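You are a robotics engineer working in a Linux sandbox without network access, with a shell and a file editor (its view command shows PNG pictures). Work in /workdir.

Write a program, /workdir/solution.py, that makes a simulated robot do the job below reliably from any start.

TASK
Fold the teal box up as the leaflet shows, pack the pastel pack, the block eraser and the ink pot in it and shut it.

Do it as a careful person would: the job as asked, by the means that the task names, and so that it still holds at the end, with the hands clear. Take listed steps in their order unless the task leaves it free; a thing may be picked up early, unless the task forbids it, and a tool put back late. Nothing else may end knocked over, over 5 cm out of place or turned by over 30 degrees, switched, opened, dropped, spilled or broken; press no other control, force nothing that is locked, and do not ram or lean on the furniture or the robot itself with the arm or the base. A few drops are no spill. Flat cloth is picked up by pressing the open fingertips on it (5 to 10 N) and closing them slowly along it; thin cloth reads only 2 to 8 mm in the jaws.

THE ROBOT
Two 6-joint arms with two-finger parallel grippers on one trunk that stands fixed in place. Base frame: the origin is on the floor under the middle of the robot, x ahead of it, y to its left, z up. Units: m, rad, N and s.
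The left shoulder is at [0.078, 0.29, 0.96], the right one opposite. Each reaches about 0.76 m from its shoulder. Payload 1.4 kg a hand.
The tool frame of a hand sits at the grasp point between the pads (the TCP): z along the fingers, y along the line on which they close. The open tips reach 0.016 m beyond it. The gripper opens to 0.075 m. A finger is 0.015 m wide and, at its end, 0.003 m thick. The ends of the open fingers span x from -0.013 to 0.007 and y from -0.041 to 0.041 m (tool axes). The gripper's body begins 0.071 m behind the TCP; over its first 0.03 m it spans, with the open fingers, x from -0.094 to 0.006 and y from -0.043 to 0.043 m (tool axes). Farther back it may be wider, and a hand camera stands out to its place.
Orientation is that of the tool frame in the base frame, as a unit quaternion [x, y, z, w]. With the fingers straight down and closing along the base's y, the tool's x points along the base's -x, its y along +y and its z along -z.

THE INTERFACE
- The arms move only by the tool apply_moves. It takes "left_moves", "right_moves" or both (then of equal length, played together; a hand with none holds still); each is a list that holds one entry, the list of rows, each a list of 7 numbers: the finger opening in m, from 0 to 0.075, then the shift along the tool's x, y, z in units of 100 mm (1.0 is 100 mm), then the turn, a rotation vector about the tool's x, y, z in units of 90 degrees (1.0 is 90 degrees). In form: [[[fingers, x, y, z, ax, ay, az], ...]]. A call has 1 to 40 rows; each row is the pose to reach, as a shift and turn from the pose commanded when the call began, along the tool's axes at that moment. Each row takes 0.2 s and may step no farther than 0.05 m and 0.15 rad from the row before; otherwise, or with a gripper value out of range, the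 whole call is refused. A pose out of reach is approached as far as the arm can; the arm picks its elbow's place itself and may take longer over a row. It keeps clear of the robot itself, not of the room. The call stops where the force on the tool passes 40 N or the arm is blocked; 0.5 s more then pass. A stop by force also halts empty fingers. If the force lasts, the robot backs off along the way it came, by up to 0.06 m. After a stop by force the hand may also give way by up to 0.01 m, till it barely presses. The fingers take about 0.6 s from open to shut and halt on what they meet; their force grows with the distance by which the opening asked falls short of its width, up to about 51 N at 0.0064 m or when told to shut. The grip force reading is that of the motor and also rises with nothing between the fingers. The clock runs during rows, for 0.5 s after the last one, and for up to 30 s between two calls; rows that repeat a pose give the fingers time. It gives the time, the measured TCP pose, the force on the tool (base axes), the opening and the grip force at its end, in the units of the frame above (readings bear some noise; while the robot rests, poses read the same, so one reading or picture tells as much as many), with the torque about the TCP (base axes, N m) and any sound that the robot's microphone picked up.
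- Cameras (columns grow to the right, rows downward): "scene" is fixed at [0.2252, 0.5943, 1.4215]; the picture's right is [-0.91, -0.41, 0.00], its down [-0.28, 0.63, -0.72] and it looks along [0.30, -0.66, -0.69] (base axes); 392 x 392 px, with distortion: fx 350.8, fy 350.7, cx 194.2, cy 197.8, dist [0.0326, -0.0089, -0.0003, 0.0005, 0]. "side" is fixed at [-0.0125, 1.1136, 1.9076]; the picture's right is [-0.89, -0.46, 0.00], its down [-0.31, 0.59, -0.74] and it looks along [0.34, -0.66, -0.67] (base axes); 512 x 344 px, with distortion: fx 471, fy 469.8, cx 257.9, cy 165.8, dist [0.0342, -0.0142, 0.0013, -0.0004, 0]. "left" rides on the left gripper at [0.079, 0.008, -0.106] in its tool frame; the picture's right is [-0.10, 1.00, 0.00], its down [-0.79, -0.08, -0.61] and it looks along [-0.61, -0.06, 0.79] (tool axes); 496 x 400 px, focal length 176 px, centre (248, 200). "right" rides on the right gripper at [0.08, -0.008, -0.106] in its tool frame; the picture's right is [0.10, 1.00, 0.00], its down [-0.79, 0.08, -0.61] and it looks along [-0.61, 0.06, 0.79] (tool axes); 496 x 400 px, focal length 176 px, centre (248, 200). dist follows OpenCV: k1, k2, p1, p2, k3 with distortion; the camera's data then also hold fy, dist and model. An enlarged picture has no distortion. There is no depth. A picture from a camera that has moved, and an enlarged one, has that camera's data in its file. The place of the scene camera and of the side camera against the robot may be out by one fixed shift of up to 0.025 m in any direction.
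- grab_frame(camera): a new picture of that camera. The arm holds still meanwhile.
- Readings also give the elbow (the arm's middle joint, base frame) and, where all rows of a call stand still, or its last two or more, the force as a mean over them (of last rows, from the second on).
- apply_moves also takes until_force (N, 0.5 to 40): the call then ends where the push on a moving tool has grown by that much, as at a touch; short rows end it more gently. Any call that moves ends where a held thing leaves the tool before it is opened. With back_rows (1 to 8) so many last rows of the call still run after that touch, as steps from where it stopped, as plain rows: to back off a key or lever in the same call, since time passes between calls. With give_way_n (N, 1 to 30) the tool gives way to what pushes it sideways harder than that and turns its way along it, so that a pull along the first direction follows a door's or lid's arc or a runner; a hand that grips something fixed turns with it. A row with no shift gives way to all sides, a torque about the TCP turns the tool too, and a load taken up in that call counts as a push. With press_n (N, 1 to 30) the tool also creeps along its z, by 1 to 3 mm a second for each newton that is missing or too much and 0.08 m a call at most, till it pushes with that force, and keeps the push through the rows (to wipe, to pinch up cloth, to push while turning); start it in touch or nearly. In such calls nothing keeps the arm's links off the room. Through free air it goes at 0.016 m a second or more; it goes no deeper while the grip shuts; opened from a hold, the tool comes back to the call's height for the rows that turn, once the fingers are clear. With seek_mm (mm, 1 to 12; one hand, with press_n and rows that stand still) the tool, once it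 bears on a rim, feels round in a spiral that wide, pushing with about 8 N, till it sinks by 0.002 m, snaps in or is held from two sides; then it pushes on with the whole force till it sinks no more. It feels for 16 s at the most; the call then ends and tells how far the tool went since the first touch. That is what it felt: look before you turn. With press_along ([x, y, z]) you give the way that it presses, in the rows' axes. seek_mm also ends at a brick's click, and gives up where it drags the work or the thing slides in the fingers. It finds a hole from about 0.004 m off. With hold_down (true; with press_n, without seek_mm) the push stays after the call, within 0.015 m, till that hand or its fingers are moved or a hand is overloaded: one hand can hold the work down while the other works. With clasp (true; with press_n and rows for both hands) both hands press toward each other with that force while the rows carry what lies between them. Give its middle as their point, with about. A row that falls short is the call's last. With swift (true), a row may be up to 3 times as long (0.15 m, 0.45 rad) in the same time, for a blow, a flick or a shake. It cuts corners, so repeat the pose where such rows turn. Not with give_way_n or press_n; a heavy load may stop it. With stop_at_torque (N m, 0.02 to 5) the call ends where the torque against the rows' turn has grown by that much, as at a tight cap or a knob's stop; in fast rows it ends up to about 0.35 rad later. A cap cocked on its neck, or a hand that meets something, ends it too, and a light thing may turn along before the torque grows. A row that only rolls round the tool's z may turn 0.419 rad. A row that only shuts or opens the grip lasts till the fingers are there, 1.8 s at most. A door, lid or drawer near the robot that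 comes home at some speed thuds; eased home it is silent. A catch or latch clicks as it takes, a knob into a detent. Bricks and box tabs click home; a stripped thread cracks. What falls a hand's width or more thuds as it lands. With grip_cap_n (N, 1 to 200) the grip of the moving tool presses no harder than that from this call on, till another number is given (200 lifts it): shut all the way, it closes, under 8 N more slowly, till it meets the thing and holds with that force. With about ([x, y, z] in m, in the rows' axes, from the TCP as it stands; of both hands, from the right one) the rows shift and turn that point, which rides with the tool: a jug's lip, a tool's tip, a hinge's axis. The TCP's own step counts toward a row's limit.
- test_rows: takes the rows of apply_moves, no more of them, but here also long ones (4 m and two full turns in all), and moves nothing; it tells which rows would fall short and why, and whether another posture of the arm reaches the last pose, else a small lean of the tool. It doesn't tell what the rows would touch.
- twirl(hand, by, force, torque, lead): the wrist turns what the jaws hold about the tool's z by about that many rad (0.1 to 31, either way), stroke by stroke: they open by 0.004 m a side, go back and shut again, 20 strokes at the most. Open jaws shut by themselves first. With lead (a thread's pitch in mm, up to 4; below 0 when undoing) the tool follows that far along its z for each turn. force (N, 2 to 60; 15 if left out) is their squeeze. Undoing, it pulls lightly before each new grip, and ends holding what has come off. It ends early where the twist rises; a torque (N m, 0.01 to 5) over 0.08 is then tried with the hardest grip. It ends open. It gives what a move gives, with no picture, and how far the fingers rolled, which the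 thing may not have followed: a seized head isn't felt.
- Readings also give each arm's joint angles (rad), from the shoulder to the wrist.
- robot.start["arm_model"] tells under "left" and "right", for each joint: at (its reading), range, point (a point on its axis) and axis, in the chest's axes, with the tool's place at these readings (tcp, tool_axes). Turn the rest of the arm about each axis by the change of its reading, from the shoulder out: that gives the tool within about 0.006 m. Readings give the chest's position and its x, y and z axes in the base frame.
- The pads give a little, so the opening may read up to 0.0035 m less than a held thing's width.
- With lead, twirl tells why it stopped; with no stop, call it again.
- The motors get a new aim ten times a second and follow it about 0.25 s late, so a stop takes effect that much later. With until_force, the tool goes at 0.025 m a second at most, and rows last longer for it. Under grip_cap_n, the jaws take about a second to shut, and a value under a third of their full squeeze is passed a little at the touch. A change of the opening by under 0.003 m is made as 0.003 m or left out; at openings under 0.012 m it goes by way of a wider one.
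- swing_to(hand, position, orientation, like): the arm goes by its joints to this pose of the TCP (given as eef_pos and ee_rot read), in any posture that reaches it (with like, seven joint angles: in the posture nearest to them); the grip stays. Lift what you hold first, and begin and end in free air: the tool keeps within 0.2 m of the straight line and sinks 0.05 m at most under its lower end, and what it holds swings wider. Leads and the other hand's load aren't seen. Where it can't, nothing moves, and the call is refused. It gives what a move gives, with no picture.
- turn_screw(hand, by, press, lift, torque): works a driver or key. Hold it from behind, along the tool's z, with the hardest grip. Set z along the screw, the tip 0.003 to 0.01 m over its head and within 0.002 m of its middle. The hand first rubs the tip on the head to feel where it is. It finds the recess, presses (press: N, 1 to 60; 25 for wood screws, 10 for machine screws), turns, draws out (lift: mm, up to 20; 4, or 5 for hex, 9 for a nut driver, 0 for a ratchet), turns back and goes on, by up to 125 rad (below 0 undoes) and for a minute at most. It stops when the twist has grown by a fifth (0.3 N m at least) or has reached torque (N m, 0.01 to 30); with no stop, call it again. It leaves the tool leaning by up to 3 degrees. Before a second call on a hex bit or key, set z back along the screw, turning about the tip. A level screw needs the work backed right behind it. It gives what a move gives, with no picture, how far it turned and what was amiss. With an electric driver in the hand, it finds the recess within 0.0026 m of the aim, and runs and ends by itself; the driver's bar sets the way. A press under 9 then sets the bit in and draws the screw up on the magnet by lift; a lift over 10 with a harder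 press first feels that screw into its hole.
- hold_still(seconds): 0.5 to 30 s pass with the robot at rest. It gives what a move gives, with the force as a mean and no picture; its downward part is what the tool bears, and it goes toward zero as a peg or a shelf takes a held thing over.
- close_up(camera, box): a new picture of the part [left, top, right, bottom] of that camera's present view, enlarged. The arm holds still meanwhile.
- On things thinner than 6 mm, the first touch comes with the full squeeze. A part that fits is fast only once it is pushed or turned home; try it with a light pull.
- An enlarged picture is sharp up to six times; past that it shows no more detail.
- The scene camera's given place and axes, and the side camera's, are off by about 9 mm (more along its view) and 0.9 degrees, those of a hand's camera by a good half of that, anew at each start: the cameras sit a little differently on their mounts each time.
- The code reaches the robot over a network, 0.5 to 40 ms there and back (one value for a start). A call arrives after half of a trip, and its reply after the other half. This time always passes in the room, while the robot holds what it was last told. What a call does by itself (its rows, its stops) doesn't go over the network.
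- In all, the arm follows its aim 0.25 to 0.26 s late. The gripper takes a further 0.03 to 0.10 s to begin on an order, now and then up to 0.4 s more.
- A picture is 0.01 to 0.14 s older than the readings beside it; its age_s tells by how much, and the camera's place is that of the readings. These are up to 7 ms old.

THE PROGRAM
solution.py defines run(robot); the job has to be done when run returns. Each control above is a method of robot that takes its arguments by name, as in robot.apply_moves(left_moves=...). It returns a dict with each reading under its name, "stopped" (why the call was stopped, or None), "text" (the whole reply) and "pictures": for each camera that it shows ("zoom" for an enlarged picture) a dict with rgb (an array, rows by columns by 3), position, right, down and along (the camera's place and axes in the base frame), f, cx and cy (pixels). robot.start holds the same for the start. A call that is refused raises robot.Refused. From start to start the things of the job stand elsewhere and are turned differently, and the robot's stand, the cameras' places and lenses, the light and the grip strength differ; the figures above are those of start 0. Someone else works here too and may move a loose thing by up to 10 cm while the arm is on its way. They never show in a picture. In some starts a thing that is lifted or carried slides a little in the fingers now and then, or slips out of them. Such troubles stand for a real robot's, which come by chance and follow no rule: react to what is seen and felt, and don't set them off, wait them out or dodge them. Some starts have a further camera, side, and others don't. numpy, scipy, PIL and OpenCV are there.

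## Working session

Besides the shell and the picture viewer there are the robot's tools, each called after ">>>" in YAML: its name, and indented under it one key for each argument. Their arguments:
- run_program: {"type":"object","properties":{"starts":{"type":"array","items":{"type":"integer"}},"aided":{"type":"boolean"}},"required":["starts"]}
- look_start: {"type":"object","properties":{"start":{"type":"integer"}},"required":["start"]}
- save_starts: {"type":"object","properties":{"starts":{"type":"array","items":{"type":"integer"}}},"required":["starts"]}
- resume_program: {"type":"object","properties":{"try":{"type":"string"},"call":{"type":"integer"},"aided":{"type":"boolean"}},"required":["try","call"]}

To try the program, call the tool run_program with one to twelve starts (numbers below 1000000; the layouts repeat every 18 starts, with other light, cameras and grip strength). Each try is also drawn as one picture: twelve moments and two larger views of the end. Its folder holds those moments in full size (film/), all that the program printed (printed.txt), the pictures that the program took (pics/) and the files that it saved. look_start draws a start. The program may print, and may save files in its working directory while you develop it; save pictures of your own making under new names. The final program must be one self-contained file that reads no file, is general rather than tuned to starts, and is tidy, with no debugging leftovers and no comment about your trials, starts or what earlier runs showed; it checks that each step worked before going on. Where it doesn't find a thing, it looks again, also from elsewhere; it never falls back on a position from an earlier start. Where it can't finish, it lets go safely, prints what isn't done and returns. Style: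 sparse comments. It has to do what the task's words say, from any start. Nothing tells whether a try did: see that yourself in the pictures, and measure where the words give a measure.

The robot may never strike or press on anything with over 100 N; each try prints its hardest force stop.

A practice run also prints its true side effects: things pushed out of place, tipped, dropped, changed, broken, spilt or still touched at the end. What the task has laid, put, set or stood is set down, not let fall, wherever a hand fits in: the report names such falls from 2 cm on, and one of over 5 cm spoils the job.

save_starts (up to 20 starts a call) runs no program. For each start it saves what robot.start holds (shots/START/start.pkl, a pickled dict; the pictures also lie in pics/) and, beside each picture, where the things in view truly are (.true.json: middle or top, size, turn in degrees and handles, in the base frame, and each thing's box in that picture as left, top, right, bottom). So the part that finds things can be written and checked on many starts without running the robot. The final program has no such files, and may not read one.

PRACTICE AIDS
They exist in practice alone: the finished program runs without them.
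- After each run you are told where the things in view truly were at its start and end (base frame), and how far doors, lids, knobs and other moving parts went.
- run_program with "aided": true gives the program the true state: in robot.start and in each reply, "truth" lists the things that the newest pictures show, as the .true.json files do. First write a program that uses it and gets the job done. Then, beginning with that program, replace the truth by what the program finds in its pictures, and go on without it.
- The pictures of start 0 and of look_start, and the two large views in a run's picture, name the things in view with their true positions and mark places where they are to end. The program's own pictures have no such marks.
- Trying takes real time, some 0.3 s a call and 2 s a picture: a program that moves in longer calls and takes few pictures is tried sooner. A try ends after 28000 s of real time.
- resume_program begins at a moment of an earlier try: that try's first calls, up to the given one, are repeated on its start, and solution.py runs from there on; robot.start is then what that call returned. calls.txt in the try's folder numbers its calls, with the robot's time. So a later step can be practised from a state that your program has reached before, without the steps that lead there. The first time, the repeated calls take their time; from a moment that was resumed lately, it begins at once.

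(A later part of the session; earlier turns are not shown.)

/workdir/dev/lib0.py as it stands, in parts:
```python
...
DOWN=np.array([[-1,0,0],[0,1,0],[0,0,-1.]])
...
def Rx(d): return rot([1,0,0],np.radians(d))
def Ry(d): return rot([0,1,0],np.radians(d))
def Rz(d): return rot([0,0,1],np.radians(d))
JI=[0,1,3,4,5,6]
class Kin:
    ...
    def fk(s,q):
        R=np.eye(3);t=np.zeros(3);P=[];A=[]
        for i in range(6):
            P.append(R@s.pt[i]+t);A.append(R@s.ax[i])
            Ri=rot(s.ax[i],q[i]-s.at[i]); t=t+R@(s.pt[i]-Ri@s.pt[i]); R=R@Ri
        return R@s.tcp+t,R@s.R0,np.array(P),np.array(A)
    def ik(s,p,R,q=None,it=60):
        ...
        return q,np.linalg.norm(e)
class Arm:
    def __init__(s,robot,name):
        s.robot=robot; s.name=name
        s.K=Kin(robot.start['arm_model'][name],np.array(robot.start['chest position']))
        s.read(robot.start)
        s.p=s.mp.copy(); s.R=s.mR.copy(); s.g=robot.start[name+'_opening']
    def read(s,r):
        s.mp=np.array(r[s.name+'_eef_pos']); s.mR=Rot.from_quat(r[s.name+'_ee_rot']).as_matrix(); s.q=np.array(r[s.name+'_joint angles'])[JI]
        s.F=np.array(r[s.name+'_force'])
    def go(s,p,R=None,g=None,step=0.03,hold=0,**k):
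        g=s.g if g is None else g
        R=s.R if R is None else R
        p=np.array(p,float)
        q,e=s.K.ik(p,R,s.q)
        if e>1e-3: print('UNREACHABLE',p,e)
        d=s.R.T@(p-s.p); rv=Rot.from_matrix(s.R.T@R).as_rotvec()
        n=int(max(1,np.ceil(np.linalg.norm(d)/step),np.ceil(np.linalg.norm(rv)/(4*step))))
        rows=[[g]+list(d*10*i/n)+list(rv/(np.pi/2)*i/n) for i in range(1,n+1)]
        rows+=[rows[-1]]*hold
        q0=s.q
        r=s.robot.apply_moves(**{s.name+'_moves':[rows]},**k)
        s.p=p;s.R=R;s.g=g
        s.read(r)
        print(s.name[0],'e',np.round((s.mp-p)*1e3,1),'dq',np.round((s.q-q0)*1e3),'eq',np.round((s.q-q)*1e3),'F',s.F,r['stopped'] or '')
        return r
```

>>> run_program:
  starts: [0]

```text
start 0: the program ran to its end; ended at 45 s after 43 calls; force stops 0; side effects: none; picture: runs/006_start0/film.png
truly, at the start (base frame, m): teal box middle [0.411, 0.104, 0.741], turned -85.0 degrees; pastel pack middle [0.433, -0.11, 0.748], turned -36.0 degrees; teal box inside top [0.413, 0.104, 0.743], turned -85.0 degrees; block eraser middle [0.319, -0.12, 0.748], turned 38.0 degrees; ink pot middle [0.638, -0.056, 0.755], turned 167.0 degrees; teal box wall top middle [0.301, 0.094, 0.741], turned to -0.0 degrees (shut 90.0, open 0.0); teal box front wall middle [0.326, 0.096, 0.741], turned to -0.0 degrees (shut 90.0, open 0.0); teal box inner wall middle [0.276, 0.092, 0.741], turned to 0.0 degrees (shut 90.0, open 0.0); teal box left front ear middle [0.313, 0.219, 0.741], turned to -0.0 degrees (shut 90.0, open 0.0); teal box right front ear middle [0.334, -0.026, 0.741], turned to -0.0 degrees (shut 90.0, open 0.0); teal box left side middle [0.4, 0.227, 0.741], turned to 0.0 degrees (shut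 90.0, open 0.0); teal box right side middle [0.422, -0.019, 0.741], turned to 0.0 degrees (shut 90.0, open 0.0); teal box back wall middle [0.496, 0.111, 0.741], turned to -0.0 degrees (shut 90.0, open 0.0); teal box left back ear middle [0.485, 0.234, 0.741], turned to 0.0 degrees (shut 90.0, open 0.0); teal box right back ear middle [0.506, -0.011, 0.741], turned to 0.0 degrees (shut 90.0, open 0.0); teal box lid middle [0.577, 0.118, 0.741], turned to -0.0 degrees (shut 90.0, open 0.0)
truly, at the end (base frame, m): teal box middle [0.411, 0.104, 0.741], turned -85.0 degrees; pastel pack middle [0.433, -0.11, 0.748], turned -36.0 degrees; teal box inside top [0.413, 0.104, 0.743], turned -85.0 degrees; block eraser middle [0.319, -0.12, 0.748], turned 38.0 degrees; ink pot middle [0.638, -0.056, 0.755], turned 167.0 degrees; teal box wall top middle [0.301, 0.094, 0.741], turned to -0.0 degrees (shut 90.0, open 0.0); teal box front wall middle [0.326, 0.096, 0.741], turned to -0.0 degrees (shut 90.0, open 0.0); teal box inner wall middle [0.276, 0.092, 0.741], turned to 0.0 degrees (shut 90.0, open 0.0); teal box left front ear middle [0.313, 0.219, 0.741], turned to -0.0 degrees (shut 90.0, open 0.0); teal box left side middle [0.4, 0.227, 0.741], turned to 0.0 degrees (shut 90.0, open 0.0); teal box right front ear middle [0.334, -0.026, 0.741], turned to -0.0 degrees (shut 90.0, open 0.0); teal box right side middle [0.422, -0.019, 0.741], turned to 0.0 degrees (shut 90.0, open 0.0); teal box back wall middle [0.496, 0.111, 0.741], turned to -0.0 degrees (shut 90.0, open 0.0); teal box left back ear middle [0.485, 0.234, 0.741], turned to 0.0 degrees (shut 90.0, open 0.0); teal box right back ear middle [0.506, -0.011, 0.741], turned to 0.0 degrees (shut 90.0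, open 0.0); teal box lid middle [0.577, 0.118, 0.741], turned to -0.0 degrees (shut 90.0, open 0.0)
truly, parts that move: teal box wall top turns from 90 (shut) to 0 (open) degrees: -0 at the start, -0 to -0 on the way, -0 at the end; teal box front wall turns from 90 (shut) to 0 (open) degrees: -0 at the start, -0 to -0 on the way, -0 at the end; teal box inner wall turns from 90 (shut) to 0 (open) degrees: 0 at the start, 0 to 0 on the way, 0 at the end; teal box left front ear turns from 90 (shut) to 0 (open) degrees: -0 at the start, -0 to -0 on the way, -0 at the end; teal box right front ear turns from 90 (shut) to 0 (open) degrees: -0 at the start, -0 to -0 on the way, -0 at the end; teal box left side turns from 90 (shut) to 0 (open) degrees: 0 at the start, 0 to 0 on the way, 0 at the end; teal box right side turns from 90 (shut) to 0 (open) degrees: 0 at the start, 0 to 0 on the way, 0 at the end; teal box back wall turns from 90 (shut) to 0 (open) degrees: -0 at the start, -0 to -0 on the way, -0 at the end
  0.] eq [ -6.  18.  17. -15.  -9. -10.] F [-0.3  0.2 -1.3] 
l e [ 0.7  0.3 -8. ] dq [  0. -44. -78. 107.   0.   0.] eq [ -6.  17.  12. -24.  -9. -10.] F [-0.2  0.1 -1.2] 
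l e [ 1.8 -3.4 -1.4] dq [-138.  -71.   63.   10.    4. -110.] eq [  2.  17. -13.   4.  -5.  25.] F [ 2.5 -0.9 -0.3] 
l e [ 0.9  0.7 -1.6] dq [  7.   0.   2.   0.   0. -12.] eq [-6. 11. -4.  2. -5. -2.] F [ 1.  -0.6 -1. ] 
l e [-1.   1.8 -1.3] dq [16. -2.  0.  2.  0.  5.] eq [ -5.   3.   3.   3.  -5. -12.] F [-0.3  1.  -0.8] 
l e [-2.4  2.7 -1.3] dq [14.  0. -2.  0.  0. 14.] eq [ -7.  -4.   9.   2.  -5. -13.] F [-0.3  0.  -0.4] 
l e [-0.6  1.7  0.4] dq [143.  65. -89.   5.   0. 129.] eq [ -4. -17.  19. -14.  -5. -24.] F [-1.9  0.3  0. ] 
l e [-0.8 -2.4  0.8] dq [  73.   82. -103.  107.  125.   85.] eq [ -3. -19.  18. -22. -25. -19.] F [-1.5  1.3 -0.1] 
l e [ 0.3  3.  -3. ] dq [-64. -41.  66. -69. -92. -45.] eq [  5.  24. -18.  24.  28.  15.] F [ 1.  -1.1  0.6] 
l e [-1.3  4.  -3.8] dq [ -81.  -73.  105. -109. -156.  -70.] eq [ 3. 16. -6. 19. 30. 18.] F [ 0.9 -1.  -0.1] 
l e [-0.8 -1.6  0.7] dq [ 70.  26. -63.  59. 103.  37.] eq [ -6. -23.  24. -26. -25. -18.] F [-1.9  0.2 -0.9] 
l e [ 1.9 -2.4 -2.6] dq [-28.   7.   7.  12.  16. 298.] eq [  3.  19. -13.  -4.  -9. -32.] F [ 1.7 -1.6 -0.2] 
l e [-0.6  0.   0.9] dq [  26.    0.  -17.    5.    0. -251.] eq [ -8. -16.  14.  -9.  -9.  30.] F [-1.9  0.6  0.1] 
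l e [-3.6  0.   0.5] dq [  53. -106.  118. -122.   82.    4.] eq [ -2.  14. -17.  30. -20.  -7.] F [ 1.1 -0.4 -0.1] 
l e [ 3.3  0.5 -0.7] dq [ -42.  108. -117.  105.  -52.  -18.] eq [  3. -14.  15. -26.  21.  16.] F [-1.9  1.3 -0.6] 
l e [-0.7  1.3  0.2] dq [ 0.  0.  0. 16. -9. -3.] eq [  3. -14.  15. -10.  12.  13.] F [-1.8  0.8 -0.4] 
t: 44.7
left_eef_pos: [0.3042, 0.1363, 0.8951]
left_ee_rot: [-0.004, 1.0, 0.004, 0.007]
left_force: [-1.4, 1.0, 0.4]
left_mean force: [-1.42, 0.76, -0.54]
left_torque: [0.0, 0.01, 0.03]
left_opening: 0.0
left_finger_force: 39.4
left_joint angles: [0.522, 0.267, 0.0, 1.862, 1.004, 1.583, 0.531]
left_elbow: [0.1379, 0.2549, 1.2151]
right_eef_pos: [0.3013, -0.1974, 0.9473]
right_ee_rot: [-0.006, 1.0, 0.002, -0.004]
right_force: [1.1, 0.8, -1.1]
right_mean force: [1.03, 0.53, 0.25]
right_torque: [0.02, 0.03, 0.03]
right_opening: 0.0
right_finger_force: 39.5
right_joint angles: [0.344, 0.134, 0.0, 1.813, 1.201, 1.566, 0.33]
right_elbow: [0.112, -0.2811, 1.2218]
chest position: [-0.0001, 0.0, 0.9602]
chest axes: [[1.0, 0.0, 0.0], [0.0, 1.0, 0.0], [0.0, 0.0, 1.0]]
```

```bash
cd /workdir; head -28 runs/006_start0/printed.txt; cat > dev/mont.py <<'E'
import cv2,glob,sys,numpy as np
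out=sys.argv[1]; cols=int(sys.argv[2]); w=int(sys.argv[3]); fs=[]
for a in sys.argv[4:]: fs+=sorted(glob.glob(a))
ims=[]
for f in fs:
    im=cv2.imread(f); h=int(w*0.81); s=min(w/im.shape[1],h/im.shape[0]); im=cv2.resize(im,None,fx=s,fy=s,interpolation=cv2.INTER_AREA if s<1 else cv2.INTER_CUBIC)
    c=np.zeros((h,w,3),np.uint8); c[:min(h,im.shape[0]),:min(w,im.shape[1])]=im[:h,:w]
    cv2.putText(c,f.split('/')[-1][:-4],(3,14),0,0.5,(0,0,255),1); ims.append(c)
while len(ims)%cols: ims.append(np.zeros_like(ims[0]))
cv2.imwrite(out,np.vstack([np.hstack(ims[i:i+cols]) for i in range(0,len(ims),cols)]))
E
python3 dev/mont.py tmp/a.png 3 600 'runs/006_start0/pics/*zoom.png' 'runs/006_start0/pics/01*left.png'
```

```text
r e [-7.4  0.7  1.5] dq [ -21.  370.  -44. -320.    1.   -8.] eq [  5. -15.  18.   7. -11.   9.] F [-0.9 -0.7 -0.4] 
l e [0.  1.7 4.1] dq [  -54.  -104.   358.  -728.  -743. -1393.] eq [  6. -10. -13.  14.  33.  36.] F [-0.2 -0.5  1.2] 
r e [-0.5 -1.6 -7.4] dq [  138.   -18.    65.   -35.     0. -1419.] eq [ -9.  26.  -8.   5. -11.   9.] F [2.2 0.3 0.1] 
r e [-1.2 -0.2 -6.8] dq [ 5. -3.  3. -3.  2.  0.] eq [-4. 23. -5.  2. -9.  9.] F [2.4 0.9 0.1] 
r e [ 4.5  3.5 -1.7] dq [-261. -391.  222.  150.    2. 1260.] eq [  8.  22. -18.  -4.  -7. -29.] F [1.8 1.2 0.9] 
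l e [-1.2 -3.3  0.3] dq [ -16.  286. -151.  325.  717. 1298.] eq [  7. -13.  14. -19. -16. -28.] F [-2.3 -0.1 -0.8] 
l e [-0.5 -3.4  1. ] dq [-24.  63. -95.  28.   5.  16.] eq [  4. -19.  19. -22. -11.   9.] F [-1.9  1.  -0.8] 
l e [-2.5 -2.8  1.5] dq [ 0.  2.  0.  8.  0. -2.] eq [  4. -17.  19. -14. -11.   7.] F [-2.4  0.5 -0.2] 
l e [-2.1 -2.8  1.9] dq [ -5.  14. -25.   6.   0.  -5.] eq [  4. -20.  20. -16. -11.   7.] F [-2.   1.2  0.3] 
l e [-1.3 -2.9  2.4] dq [ -6.  19. -31.  12.   0.  -5.] eq [  3. -19.  16. -13. -11.   7.] F [-2.5  0.9 -0.4] 
l e [ 2.8 -3.   2.8] dq [ 0. -2.  1.  2.  0.  0.] eq [ -2.  -3. -10.  -3. -11.   2.] F [0.1 0.8 0.4] 
l e [ 1.4 -1.2 -1.8] dq [ 4. -2. 25. -2.  0.  0.] eq [ -3.  12. -11.   4. -11.  -3.] F [ 0.8 -0.6  0.7] 
l e [ 0.9  0.6 -5.5] dq [ 2.  0. 21. -2.  2.  0.] eq [ -6.  30. -16.  10.  -9.  -8.] F [ 2.6 -0.1  0.3] 
l e [-0.4  0.9 -4.5] dq [  5. -22.  29.  -5.   0.   2.] eq [ -6.  25. -12.  13.  -9. -11.] F [ 2.  -0.2 -0.4] 
l e [ 0.5  0.7 -5. ] dq [  5. -14.  23. -11.   0.   5.] eq [ -6.  28. -13.  10.  -9. -11.] F [ 1.2 -0.4  0.6] 
l e [-1.2  2.3 -1.9] dq [  61. -173.  225.  -49.    0.   54.] eq [ -8.  20. -12.  19.  -9. -19.] F [ 0.8 -0.5  0.1] 
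l e [-2.3  1.8  5.6] dq [   2.   47.  117. -179.    0.    9.] eq [ -6.  -8. -12.  32.  -9. -10.] F [ 0.6 -0.7 -0.7] 
l e [ 2.  -0.4 -0.3] dq [  2.   0.   0. -20.   0.   0.] eq [ -4.   1.  -2.  -7.  -9. -10.] F [-0.3  1.3 -0.1] 
l e [-0.7  0.8 -4.7] dq [-2.  0.  0. 13.  0.  0.] eq [ -6.  10.   9. -13.  -9. -10.] F [-0.5  0.1 -1.1] 
l e [-3.6  2.6 -8.6] dq [ 0.  0. -2. 17.  0.  0.] eq [ -6.  18.  17. -15.  -9. -10.] F [-0.3  0.2 -1.3] 
l e [ 0.7  0.3 -8. ] dq [  0. -44. -78. 107.   0.   0.] eq [ -6.  17.  12. -24.  -9. -10.] F [-0.2  0.1 -1.2] 
l e [ 1.8 -3.4 -1.4] dq [-138.  -71.   63.   10.    4. -110.] eq [  2.  17. -13.   4.  -5.  25.] F [ 2.5 -0.9 -0.3] 
l e [ 0.9  0.7 -1.6] dq [  7.   0.   2.   0.   0. -12.] eq [-6. 11. -4.  2. -5. -2.] F [ 1.  -0.6 -1. ] 
l e [-1.   1.8 -1.3] dq [16. -2.  0.  2.  0.  5.] eq [ -5.   3.   3.   3.  -5. -12.] F [-0.3  1.  -0.8] 
l e [-2.4  2.7 -1.3] dq [14.  0. -2.  0.  0. 14.] eq [ -7.  -4.   9.   2.  -5. -13.] F [-0.3  0.  -0.4] 
l e [-0.6  1.7  0.4] dq [143.  65. -89.   5.   0. 129.] eq [ -4. -17.  19. -14.  -5. -24.] F [-1.9  0.3  0. ] 
l e [-0.8 -2.4  0.8] dq [  73.   82. -103.  107.  125.   85.] eq [ -3. -19.  18. -22. -25. -19.] F [-1.5  1.3 -0.1] 
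l e [ 0.3  3.  -3. ] dq [-64. -41.  66. -69. -92. -45.] eq [  5.  24. -18.  24.  28.  15.] F [ 1.  -1.1  0.6] 
```

View /workdir/tmp/a.png

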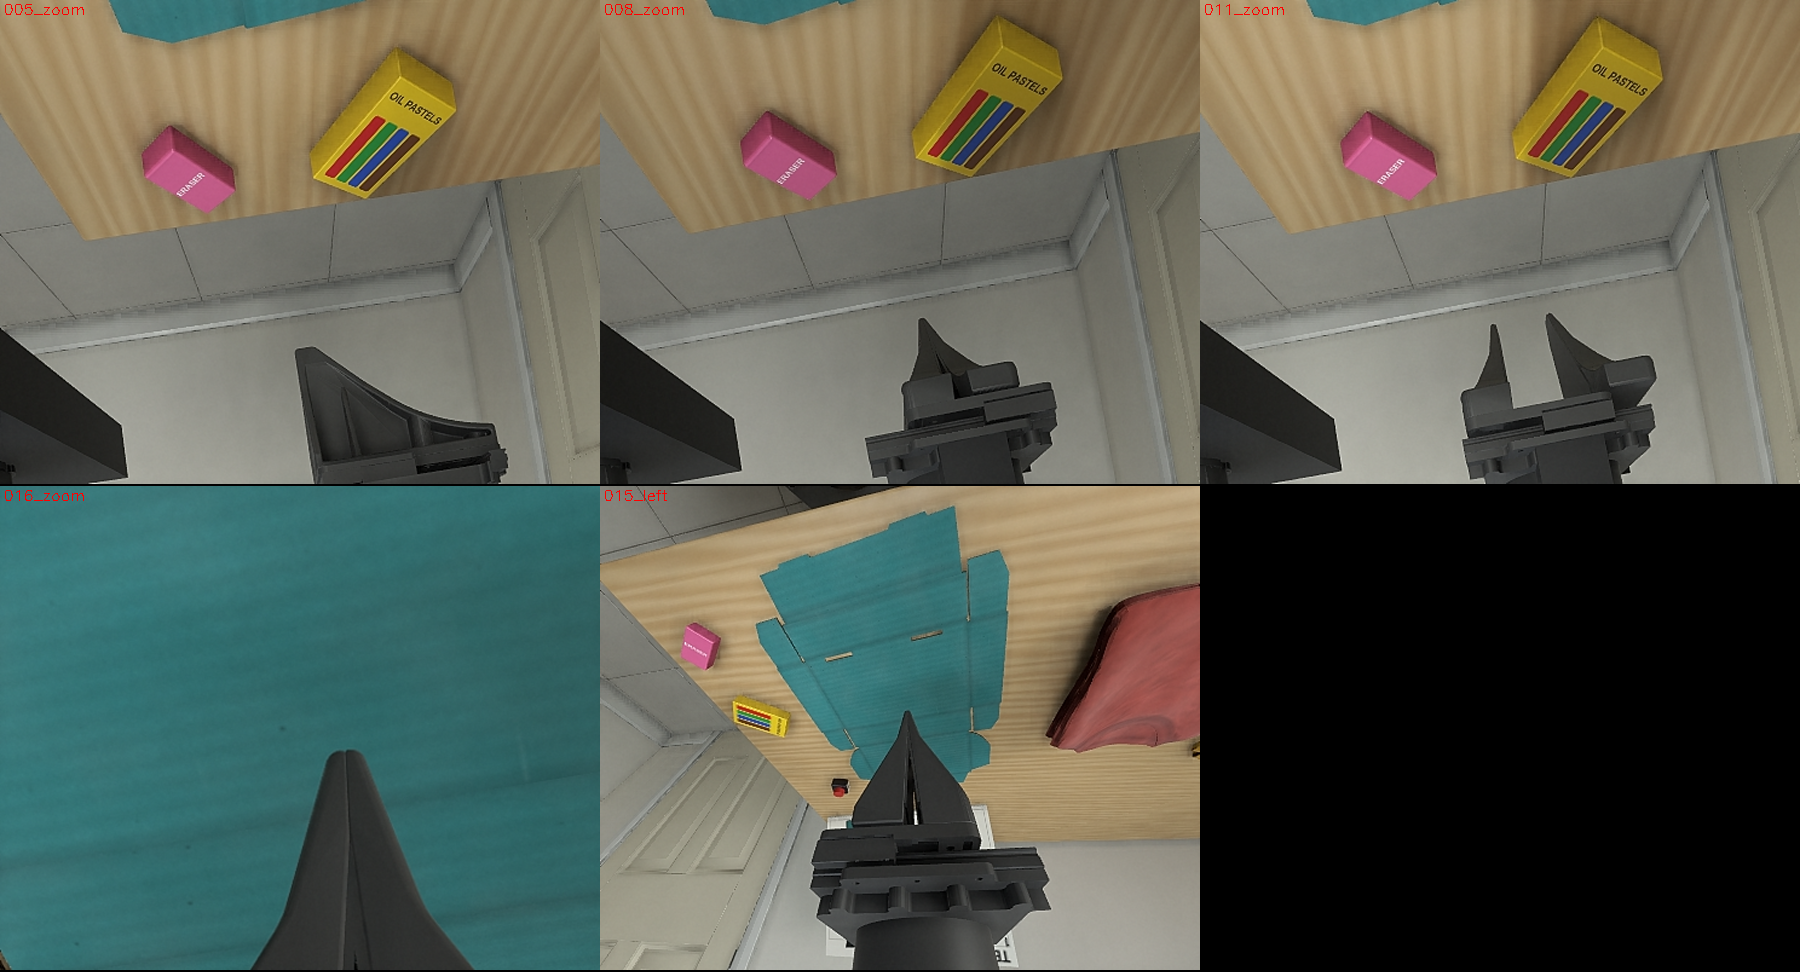

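```bash
cd /workdir; cat >> dev/lib0.py <<'E'
SHORT={'left side':'LS','right side':'RS','left front ear':'LFE','right front ear':'RFE','left back ear':'LBE','right back ear':'RBE','front wall':'FW','wall top':'WT','inner wall':'IW','back wall':'BW','lid':'LID','lid flap':'FL','left lid wing':'LW','right lid wing':'RW'}
def truth(r,tag=''):
    out=[]
    for t in r.get('truth',[]):
        n=t['name']
        if n=='teal box': out.insert(0,'box %s %s t%s'%(t['centre'],t['yaw'],t['tilt']))
        elif n[9:] in SHORT and abs(t['now'])>0.4: out.append('%s %.0f'%(SHORT[n[9:]],t['now']))
    print('   T',tag,' | '.join(out))
def boxframe(r):
    t=[t for t in r['truth'] if t['name']=='teal box'][0]
    return np.array([t['centre'][0],t['centre'][1],0.74]),t['yaw']+90
E
cat > dev/e2.py <<'E'
def run(robot):
    L=Arm(robot,'left');Rr=Arm(robot,'right')
    c,yaw=boxframe(robot.start)
    B=lambda u,v,z: c+Rz(yaw)@np.array([u,v,z])
    R1=Rz(45)@Ry(-20)@DOWN
    Rr.go(B(-0.01,-0.05,0.08),R1,0.0)
    Rr.go(B(-0.01,-0.05,0.03),R1,0.0)
    Rr.go(B(-0.01,-0.05,0.0),R1,0.0,step=0.005)
    robot.close_up(camera='right',box=[208,150,288,215])
    R2=Rz(yaw)@Rx(-25)@DOWN
    print(R2[:,2])
    tip=lambda p: p-0.016*R2[:,2]
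    L.go(tip(B(0,0.16,0.05)),R2,0.0)
    L.go(tip(B(0,0.16,-0.006)),R2,0.0,step=0.005)
    robot.close_up(camera='left',box=[208,150,288,215])
    for v,z in ((0.15,-0.006),(0.14,-0.006),(0.13,-0.004),(0.125,0.002),(0.12,0.008),(0.115,0.014),(0.11,0.02),(0.10,0.025),(0.09,0.025),(0.08,0.025),(0.07,0.025),(0.06,0.025)):
        r=L.go(tip(B(0,v,z)),step=0.005); truth(r,'nopic')
        truth(robot.close_up(camera='left',box=[168,120,328,250]))
    L.go(tip(B(0,0.16,0.08)))
    truth(robot.grab_frame(camera='left'))
    robot.hold_still(seconds=5)
    truth(robot.grab_frame(camera='left'))
E
cat dev/lib0.py dev/e2.py > solution.py
```

```text
(no output)
```

>>> run_program:
  starts: [0]
  aided: true

```text
start 0: the program ran to its end; ended at 30 s after 35 calls; force stops 0; side effects: kit box is still touched; picture: runs/007_start0/film.png
truly, at the start (base frame, m): teal box middle [0.411, 0.104, 0.741], turned -85.0 degrees; pastel pack middle [0.433, -0.11, 0.748], turned -36.0 degrees; teal box inside top [0.413, 0.104, 0.743], turned -85.0 degrees; block eraser middle [0.319, -0.12, 0.748], turned 38.0 degrees; ink pot middle [0.638, -0.056, 0.755], turned 167.0 degrees; teal box wall top middle [0.301, 0.094, 0.741], turned to -0.0 degrees (shut 90.0, open 0.0); teal box front wall middle [0.326, 0.096, 0.741], turned to -0.0 degrees (shut 90.0, open 0.0); teal box inner wall middle [0.276, 0.092, 0.741], turned to 0.0 degrees (shut 90.0, open 0.0); teal box left front ear middle [0.313, 0.219, 0.741], turned to -0.0 degrees (shut 90.0, open 0.0); teal box right front ear middle [0.334, -0.026, 0.741], turned to -0.0 degrees (shut 90.0, open 0.0); teal box left side middle [0.4, 0.227, 0.741], turned to 0.0 degrees (shut 90.0, open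 0.0); teal box right side middle [0.422, -0.019, 0.741], turned to 0.0 degrees (shut 90.0, open 0.0); teal box back wall middle [0.496, 0.111, 0.741], turned to -0.0 degrees (shut 90.0, open 0.0); teal box left back ear middle [0.485, 0.234, 0.741], turned to 0.0 degrees (shut 90.0, open 0.0); teal box right back ear middle [0.506, -0.011, 0.741], turned to 0.0 degrees (shut 90.0, open 0.0); teal box lid middle [0.577, 0.118, 0.741], turned to -0.0 degrees (shut 90.0, open 0.0)
truly, at the end (base frame, m): teal box middle [0.414, 0.097, 0.741], turned -85.0 degrees; pastel pack middle [0.433, -0.11, 0.748], turned -36.0 degrees; teal box inside top [0.416, 0.097, 0.743], turned -85.0 degrees; block eraser middle [0.319, -0.12, 0.748], turned 38.0 degrees; ink pot middle [0.638, -0.056, 0.755], turned 167.0 degrees; teal box right side middle [0.424, -0.026, 0.742], turned to 0.0 degrees (shut 90.0, open 0.0); teal box front wall middle [0.329, 0.089, 0.742], turned to 0.0 degrees (shut 90.0, open 0.0); teal box left side middle [0.404, 0.219, 0.741], turned to -0.0 degrees (shut 90.0, open 0.0); teal box back wall middle [0.5, 0.104, 0.742], turned to 0.0 degrees (shut 90.0, open 0.0); teal box right front ear middle [0.337, -0.033, 0.742], turned to 0.0 degrees (shut 90.0, open 0.0); teal box wall top middle [0.304, 0.087, 0.742], turned to -0.0 degrees (shut 90.0, open 0.0); teal box right back ear middle [0.509, -0.019, 0.742], turned to 0.0 degrees (shut 90.0, open 0.0); teal box left front ear middle [0.316, 0.212, 0.742], turned to 0.0 degrees (shut 90.0, open 0.0); teal box left back ear middle [0.489, 0.226, 0.742], turned to 0.0 degrees (shut 90.0, open 0.0); teal box inner wall middle [0.28, 0.085, 0.742], turned to -0.0 degrees (shut 90.0, open 0.0); folded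 red t-shirt middle [0.445, 0.42, 0.771], turned -89.0 degrees
truly, parts that move: teal box wall top turns from 90 (shut) to 0 (open) degrees: -0 at the start, -0 to -0 on the way, -0 at the end; teal box front wall turns from 90 (shut) to 0 (open) degrees: -0 at the start, -0 to -0 on the way, 0 at the end; teal box inner wall turns from 90 (shut) to 0 (open) degrees: 0 at the start, 0 to 0 on the way, -0 at the end; teal box left front ear turns from 90 (shut) to 0 (open) degrees: -0 at the start, -0 to -0 on the way, 0 at the end; teal box right front ear turns from 90 (shut) to 0 (open) degrees: -0 at the start, -0 to -0 on the way, 0 at the end; teal box left side turns from 90 (shut) to 0 (open) degrees: 0 at the start, 0 to 0 on the way, -0 at the end; teal box right side turns from 90 (shut) to 0 (open) degrees: 0 at the start, 0 to 0 on the way, 0 at the end; teal box back wall turns from 90 (shut) to 0 (open) degrees: -0 at the start, -0 to -0 on the way, 0 at the end
0.  2.] eq [-21. -21. -12.  33.  14. -20.] F [0.  4.4 4.7] 
   T nopic box [0.411, 0.104, 0.741] -85.0 t0
   T  box [0.411, 0.104, 0.741] -85.0 t0
l e [ 1.4 19.9  8.1] dq [ 9. -4.  0.  0. 21. 21.] eq [-39. -23. -16.  48.  34. -29.] F [-0.5  7.7  9.7] 
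   T nopic box [0.411, 0.104, 0.741] -85.0 t0
   T  box [0.411, 0.104, 0.741] -85.0 t0
l e [ 3.7 13.4  5.7] dq [ 49.  -7.  11. -33.  11.  34.] eq [-17. -23.  -8.  23.  45. -24.] F [-0.8  3.8  5.2] 
   T nopic box [0.411, 0.104, 0.741] -85.0 t0
   T  box [0.411, 0.104, 0.741] -85.0 t0
l e [ 3.4 18.  -0.2] dq [ 0.  0.  0. -2.  0.  9.] eq [-30.  -6.  -7.  10.  45. -29.] F [0.5 4.8 4.2] 
   T nopic box [0.411, 0.104, 0.741] -85.0 t0
   T  box [0.411, 0.104, 0.741] -85.0 t0
l e [ 2.7 22.7 -6.1] dq [ 7. -3.  0.  2. 16. 11.] eq [-36.   7.  -5.   0.  60. -33.] F [1.1 7.  2.5] 
   T nopic box [0.411, 0.104, 0.741] -85.0 t0
   T  box [0.411, 0.104, 0.741] -85.0 t0
l e [  1.4  25.7 -12.1] dq [16. -4.  0.  3. 22. 10.] eq [-33.  18.  -3.  -9.  82. -38.] F [ 0.4  6.2 -0.4] 
   T nopic box [0.412, 0.103, 0.741] -85.0 t0
   T  box [0.412, 0.102, 0.741] -85.0 t0
l e [-3.   5.2 -9.6] dq [ 45. -12.   1.  14. -52.  37.] eq [ -1.  21.   2.  -7.  29. -15.] F [ 0.5 -0.4 -0.4] 
   T nopic box [0.414, 0.097, 0.741] -85.0 t0
   T  box [0.414, 0.097, 0.741] -85.0 t0
l e [ -4.2   4.8 -11. ] dq [ 23.  -7.   0.   0. -14.  31.] eq [ -4.  26.   6. -11.  14. -13.] F [ 1.1 -0.3 -0.9] 
   T nopic box [0.414, 0.097, 0.741] -85.0 t0
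   T  box [0.414, 0.097, 0.741] -85.0 t0
l e [ -7.    4.5 -10.1] dq [26. -2.  0.  0.  0. 28.] eq [ -4.  22.   9.   0.  12. -13.] F [ 0.5  0.1 -1.9] 
   T nopic box [0.414, 0.097, 0.741] -85.0 t0
   T  box [0.414, 0.097, 0.741] -85.0 t0
l e [-10.3   4.6  -9.6] dq [26.  0.  0.  0.  0. 30.] eq [ -4.  20.  13.  10.  10. -12.] F [-0.9 -0.3 -0.3] 
   T nopic box [0.414, 0.097, 0.741] -85.0 t0
   T  box [0.414, 0.097, 0.741] -85.0 t0
l e [-10.1   4.8  -8.8] dq [ 24.   0.  -1. -12.  -2.  28.] eq [ -6.  16.  18.   7.   6. -12.] F [-0.8  0.   0.4] 
   T nopic box [0.414, 0.097, 0.741] -85.0 t0
   T  box [0.414, 0.097, 0.741] -85.0 t0
l e [-9.   4.7 -6.8] dq [ 25.   0. -11.  -5.   0.  26.] eq [ -6.  12.  14.  11.   3. -13.] F [-1.7  0.4  0.2] 
   T nopic box [0.414, 0.097, 0.741] -85.0 t0
   T  box [0.414, 0.097, 0.741] -85.0 t0
l e [ -0.3   0.3 -10.4] dq [-251. -115.  -56.  258.    2. -244.] eq [  4.  21.  10. -28.  17.  30.] F [-0.8  0.4 -0.7] 
   T  box [0.414, 0.097, 0.741] -85.0 t0
   T  box [0.414, 0.097, 0.741] -85.0 t0
```

```bash
cd /workdir; grep -v ' T ' runs/007_start0/printed.txt | head -12; python3 dev/mont.py tmp/a.png 4 450 'runs/007_start0/pics/0[012]*zoom.png'
```

```text
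r e [-8.5 -5.6  1.5] dq [ 313.  619. -222. -728.   12. -438.] eq [  1. -23.  30.  15.  -4.  27.] F [-2.3 -0.5  0. ] 
r e [-2.  -0.3  8.4] dq [   0.   87.   28. -133.    0.  -15.] eq [  1. -17.  -5.  27.  -4.  12.] F [-0.3  0.5 -0.7] 
r e [ 2.9  4.9 21.9] dq [  0.  34.  14. -75.   0.   0.] eq [  1. -43.  -9.  29.  -4.  12.] F [-2.3 -2.2  5.5] 
[ 0.0368 -0.421  -0.9063]
l e [-9.8  2.5  1.9] dq [-614.  398.  354. -707. -413. -503.] eq [  2. -16.  15.  29.  33.  19.] F [-2.7  0.1  1. ] 
l e [3.4 2.4 7.9] dq [  -2.  131.   12. -183.  -20.  -12.] eq [  0. -23.  -8.  18.  13.   7.] F [-0.8  0.1  2.3] 
l e [ 2.4 10.4  8.1] dq [ 5. -1.  2.  0.  0.  2.] eq [-21. -21. -12.  33.  14. -20.] F [0.  4.4 4.7] 
l e [ 1.4 19.9  8.1] dq [ 9. -4.  0.  0. 21. 21.] eq [-39. -23. -16.  48.  34. -29.] F [-0.5  7.7  9.7] 
l e [ 3.7 13.4  5.7] dq [ 49.  -7.  11. -33.  11.  34.] eq [-17. -23.  -8.  23.  45. -24.] F [-0.8  3.8  5.2] 
l e [ 3.4 18.  -0.2] dq [ 0.  0.  0. -2.  0.  9.] eq [-30.  -6.  -7.  10.  45. -29.] F [0.5 4.8 4.2] 
l e [ 2.7 22.7 -6.1] dq [ 7. -3.  0.  2. 16. 11.] eq [-36.   7.  -5.   0.  60. -33.] F [1.1 7.  2.5] 
l e [  1.4  25.7 -12.1] dq [16. -4.  0.  3. 22. 10.] eq [-33.  18.  -3.  -9.  82. -38.] F [ 0.4  6.2 -0.4] 
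```

View /workdir/tmp/a.png

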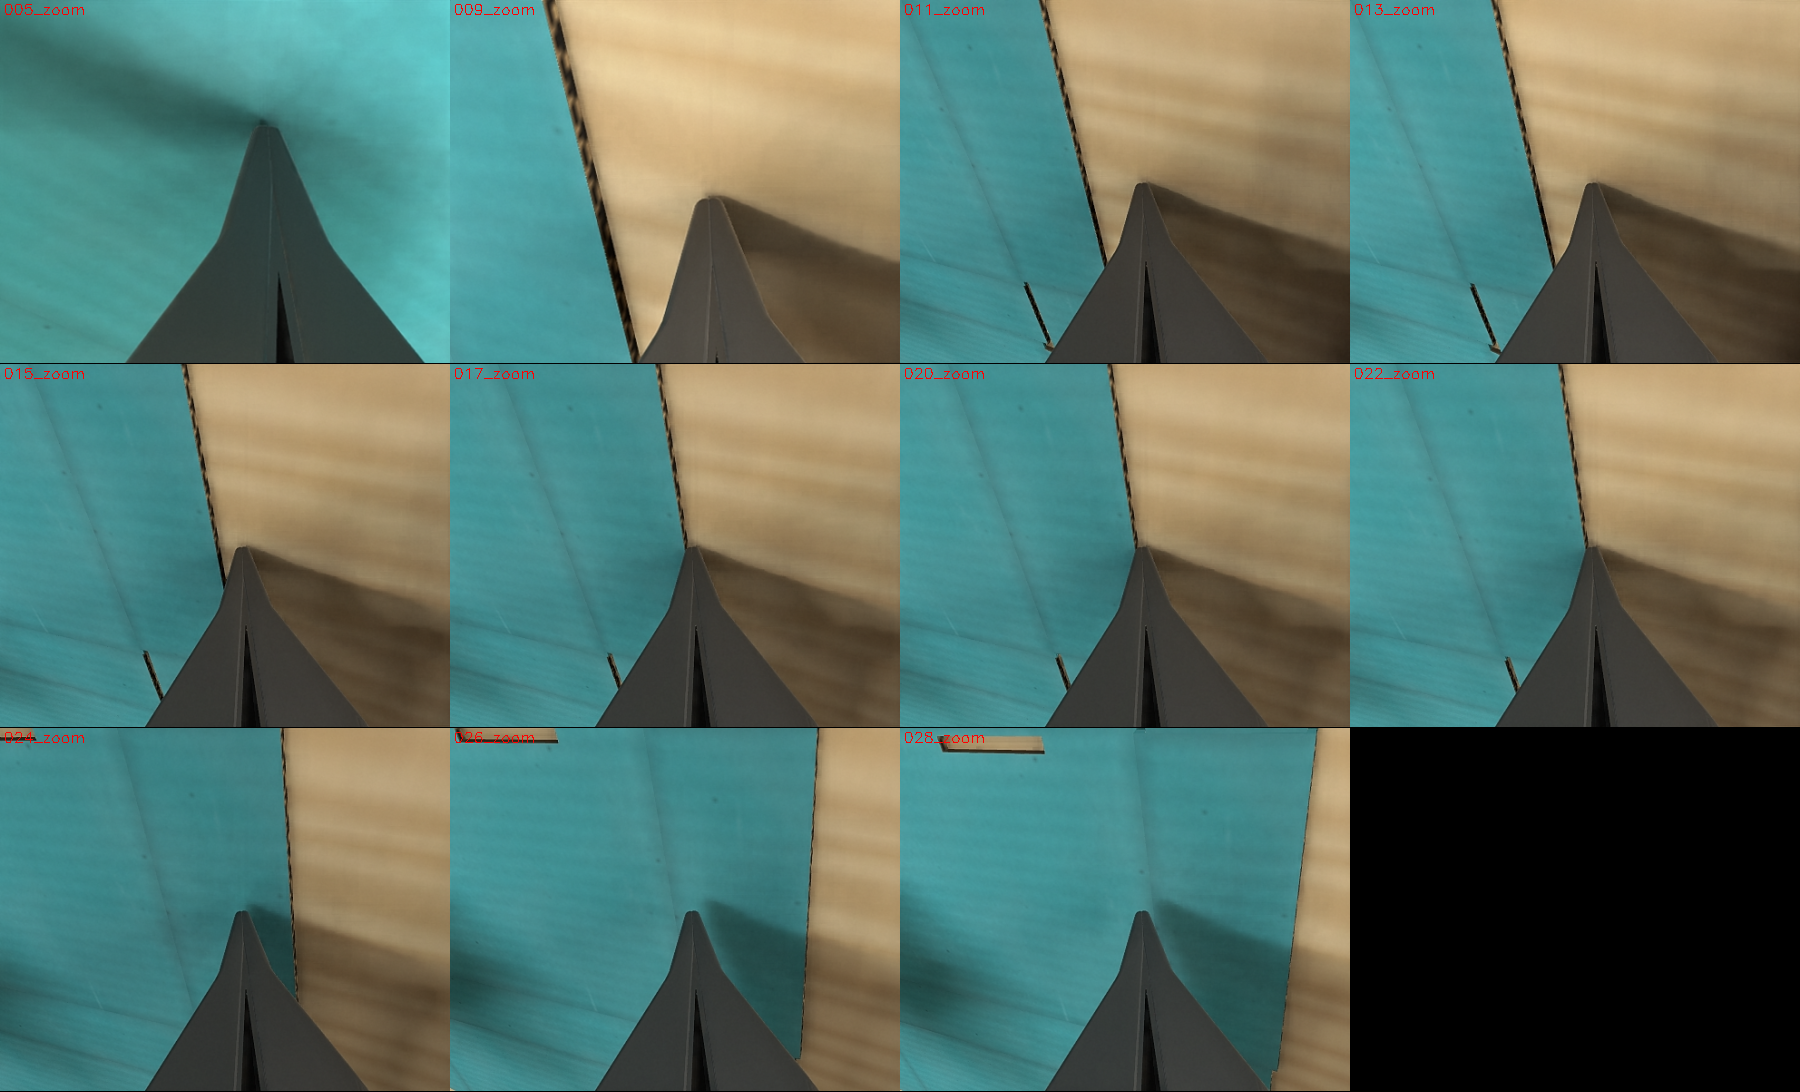

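```bash
cd /workdir; python3 - <<'E'
s=open('dev/lib0.py').read()
a=s.index('class Arm:'); b=s.index('SHORT=')
new='''
KP=np.array([80,80,80,10,10,10.])
FR=np.array([0.005,0.018,0.016,0.020,0.022,0.022])
BIAS=np.array([0,0.003,0,0,0,0])
TIP=np.array([0,0,0.016])
def slerp(A,B,t): return A@Rot.from_rotvec(Rot.from_matrix(A.T@B).as_rotvec()*t).as_matrix()
def ang(A,B): return np.linalg.norm(Rot.from_matrix(A.T@B).as_rotvec())
class Arm:
    def __init__(s,robot,name):
        s.robot=robot; s.name=name
        s.K=Kin(robot.start['arm_model'][name],np.array(robot.start['chest position']))
        s.read(robot.start)
        s.cp=s.mp.copy(); s.cR=s.mR.copy(); s.g=robot.start[name+'_opening']
        s.pt=TIP.copy(); s.R=s.mR.copy(); s.p=s.mp+s.R@s.pt; s.f=np.zeros(3); s.sg=np.zeros(6); s.qd=s.q.copy()
    def read(s,r):
        s.mp=np.array(r[s.name+'_eef_pos']); s.mR=Rot.from_quat(r[s.name+'_ee_rot']).as_matrix(); s.q=np.array(r[s.name+'_joint angles'])[JI]
        s.F=np.array(r[s.name+'_force']); s.op=r[s.name+'_opening']; s.ff=r[s.name+'_finger_force']
    def point(s,pt):
        pt=np.array(pt,float); s.p=s.p+s.R@(pt-s.pt); s.pt=pt
    def at(s): return s.mp+s.mR@s.pt
    def plan(s,way,step):
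        out=[]
        for w in way:
            p=np.array(w.get('p',s.p),float); R=w.get('R',s.R); g=w.get('g',s.g); f=np.array(w.get('f',s.f),float); st=w.get('step',step)
            n=int(max(w.get('n',1),np.ceil(np.linalg.norm(p-s.p)/st),np.ceil(ang(R,s.R)/min(0.1,8*st)),np.ceil(np.linalg.norm(f-s.f)/3)))
            for i in range(1,n+1):
                t=i/n; pi=s.p+(p-s.p)*t; Ri=slerp(s.R,R,t); fi=s.f+(f-s.f)*t
                q,e=s.K.ik(pi-Ri@s.pt,Ri,s.qd)
                if e>1e-3: print('UNREACHABLE',s.name,pi,e,q)
                s.sg=np.clip(s.sg+(q-s.qd)/0.004,-1,1); s.qd=q
                x,Q,P,A=s.K.fk(q)
                qc=q+s.sg*FR-BIAS+np.cross(A,pi-P)@fi/KP
                x,Q,_,_=s.K.fk(np.clip(qc,s.K.rng[:,0]+0.01,s.K.rng[:,1]-0.01))
                out.append((x,Q,s.g+(g-s.g)*t if w.get('slow') else g))
            s.p,s.R,s.g,s.f=p,R,g,f
        res=[];cp,cR=s.cp,s.cR
        for x,Q,g in out:
            n=int(max(1,np.ceil(np.linalg.norm(x-cp)/0.048),np.ceil(ang(cR,Q)/0.145)))
            res+=[(cp+(x-cp)*i/n,slerp(cR,Q,i/n),g) for i in range(1,n+1)]
            cp,cR=x,Q
        return res
    def rows(s,poses):
        rows=[[float(g)]+list(s.cR.T@(x-s.cp)*10)+list(Rot.from_matrix(s.cR.T@Q).as_rotvec()/(np.pi/2)) for x,Q,g in poses]
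        s.cp,s.cR=poses[-1][:2]
        return [rows]
    def done(s,r,tag=''):
        s.read(r)
        if r['stopped'] or 'out of reach' in r['text']:
            print('STOP',r['stopped'],[l for l in r['text'].split('\\n') if 'reach' in l]); s.cp,s.cR=s.mp.copy(),s.mR.copy()
        snd=[l for l in r['text'].split('\\n') if 'sound' in l or 'heard' in l]
        print(s.name[0],tag,'e',np.round((s.at()-s.p)*1e3,1),'eq',np.round((s.q-s.qd)*1e3),'F',s.F,'op',s.op,s.ff,snd or '')
    def path(s,way,step=0.03,**k):
        poses=s.plan(way,step)
        for i in range(0,len(poses),40):
            r=s.robot.apply_moves(**{s.name+'_moves':s.rows(poses[i:i+40])},**k)
        s.done(r)
        return r
    def go(s,p=None,R=None,g=None,f=None,step=0.03,n=1,slow=False,**k):
        w={a:b for a,b in dict(p=p,R=R,g=g,f=f,n=n,slow=slow).items() if b is not None}
        return s.path([w],step,**k)
'''
open('dev/lib1.py','w').write(s[:a]+new+s[b:])
E
cat > dev/e3.py <<'E'
def run(robot):
    L=Arm(robot,'left');Rr=Arm(robot,'right')
    c,yaw=boxframe(robot.start)
    B=lambda u,v,z: c+Rz(yaw)@np.array([u,v,z])
    V=lambda u,v,z: Rz(yaw)@np.array([u,v,z])
    R1=Rz(45)@Ry(-20)@DOWN
    Rr.path([dict(p=B(-0.01,-0.05,0.06),R=R1,g=0),dict(p=B(-0.01,-0.05,0.006),step=0.015),dict(f=[0,0,-14])])
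    R2=Rz(yaw)@Rx(-15)@DOWN
    L.point([0,0.015,0.016])
    L.go(B(0,0.153,0.04),R2,0.03)
    L.go(B(0,0.153,0.004),step=0.01)
    L.go(f=[0,0,-2])
    truth(robot.close_up(camera='left',box=[168,120,328,250]))
E
cat > dev/e3.py <<'E'
def run(robot):
    L=Arm(robot,'left');Rr=Arm(robot,'right')
    c,yaw=boxframe(robot.start)
    B=lambda u,v,z: c+Rz(yaw)@np.array([u,v,z])
    V=lambda u,v,z: Rz(yaw)@np.array([u,v,z])
    R1=Rz(45)@Ry(-20)@DOWN
    Rr.path([dict(p=B(-0.01,-0.05,0.06),R=R1,g=0),dict(p=B(-0.01,-0.05,0.006),step=0.015),dict(f=[0,0,-14])])
    R2=Rz(yaw)@Rx(-15)@DOWN
    L.point([0,0.0375,0.016])
    L.go(B(0,0.153,0.04),R2,0.075)
    L.go(B(0,0.153,0.002),step=0.01)
    L.go(f=[0,0,-2])
    truth(robot.close_up(camera='left',box=[228,120,388,250]))
    L.go(B(0,0.146,0.002),f=V(0,-5,-1.5),step=0.003)
    truth(robot.close_up(camera='left',box=[228,120,388,250]))
    for a in (5,10,20,30,45,60):
        t=np.radians(a)
        r=L.go(B(0,0.1015+0.044*np.cos(t),0.002+0.044*np.sin(t)),f=V(0,-5*np.cos(t)-np.sin(t),-4*np.sin(t)),step=0.003); truth(r)
        if a in (10,30,60): truth(robot.close_up(camera='left',box=[168,100,388,280]))
    L.go(B(0,0.17,0.05),f=[0,0,0])
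    truth(robot.grab_frame(camera='left'))
    truth(robot.hold_still(seconds=3))
E
cat dev/lib1.py dev/e3.py > solution.py
```

```text
(no output)
```

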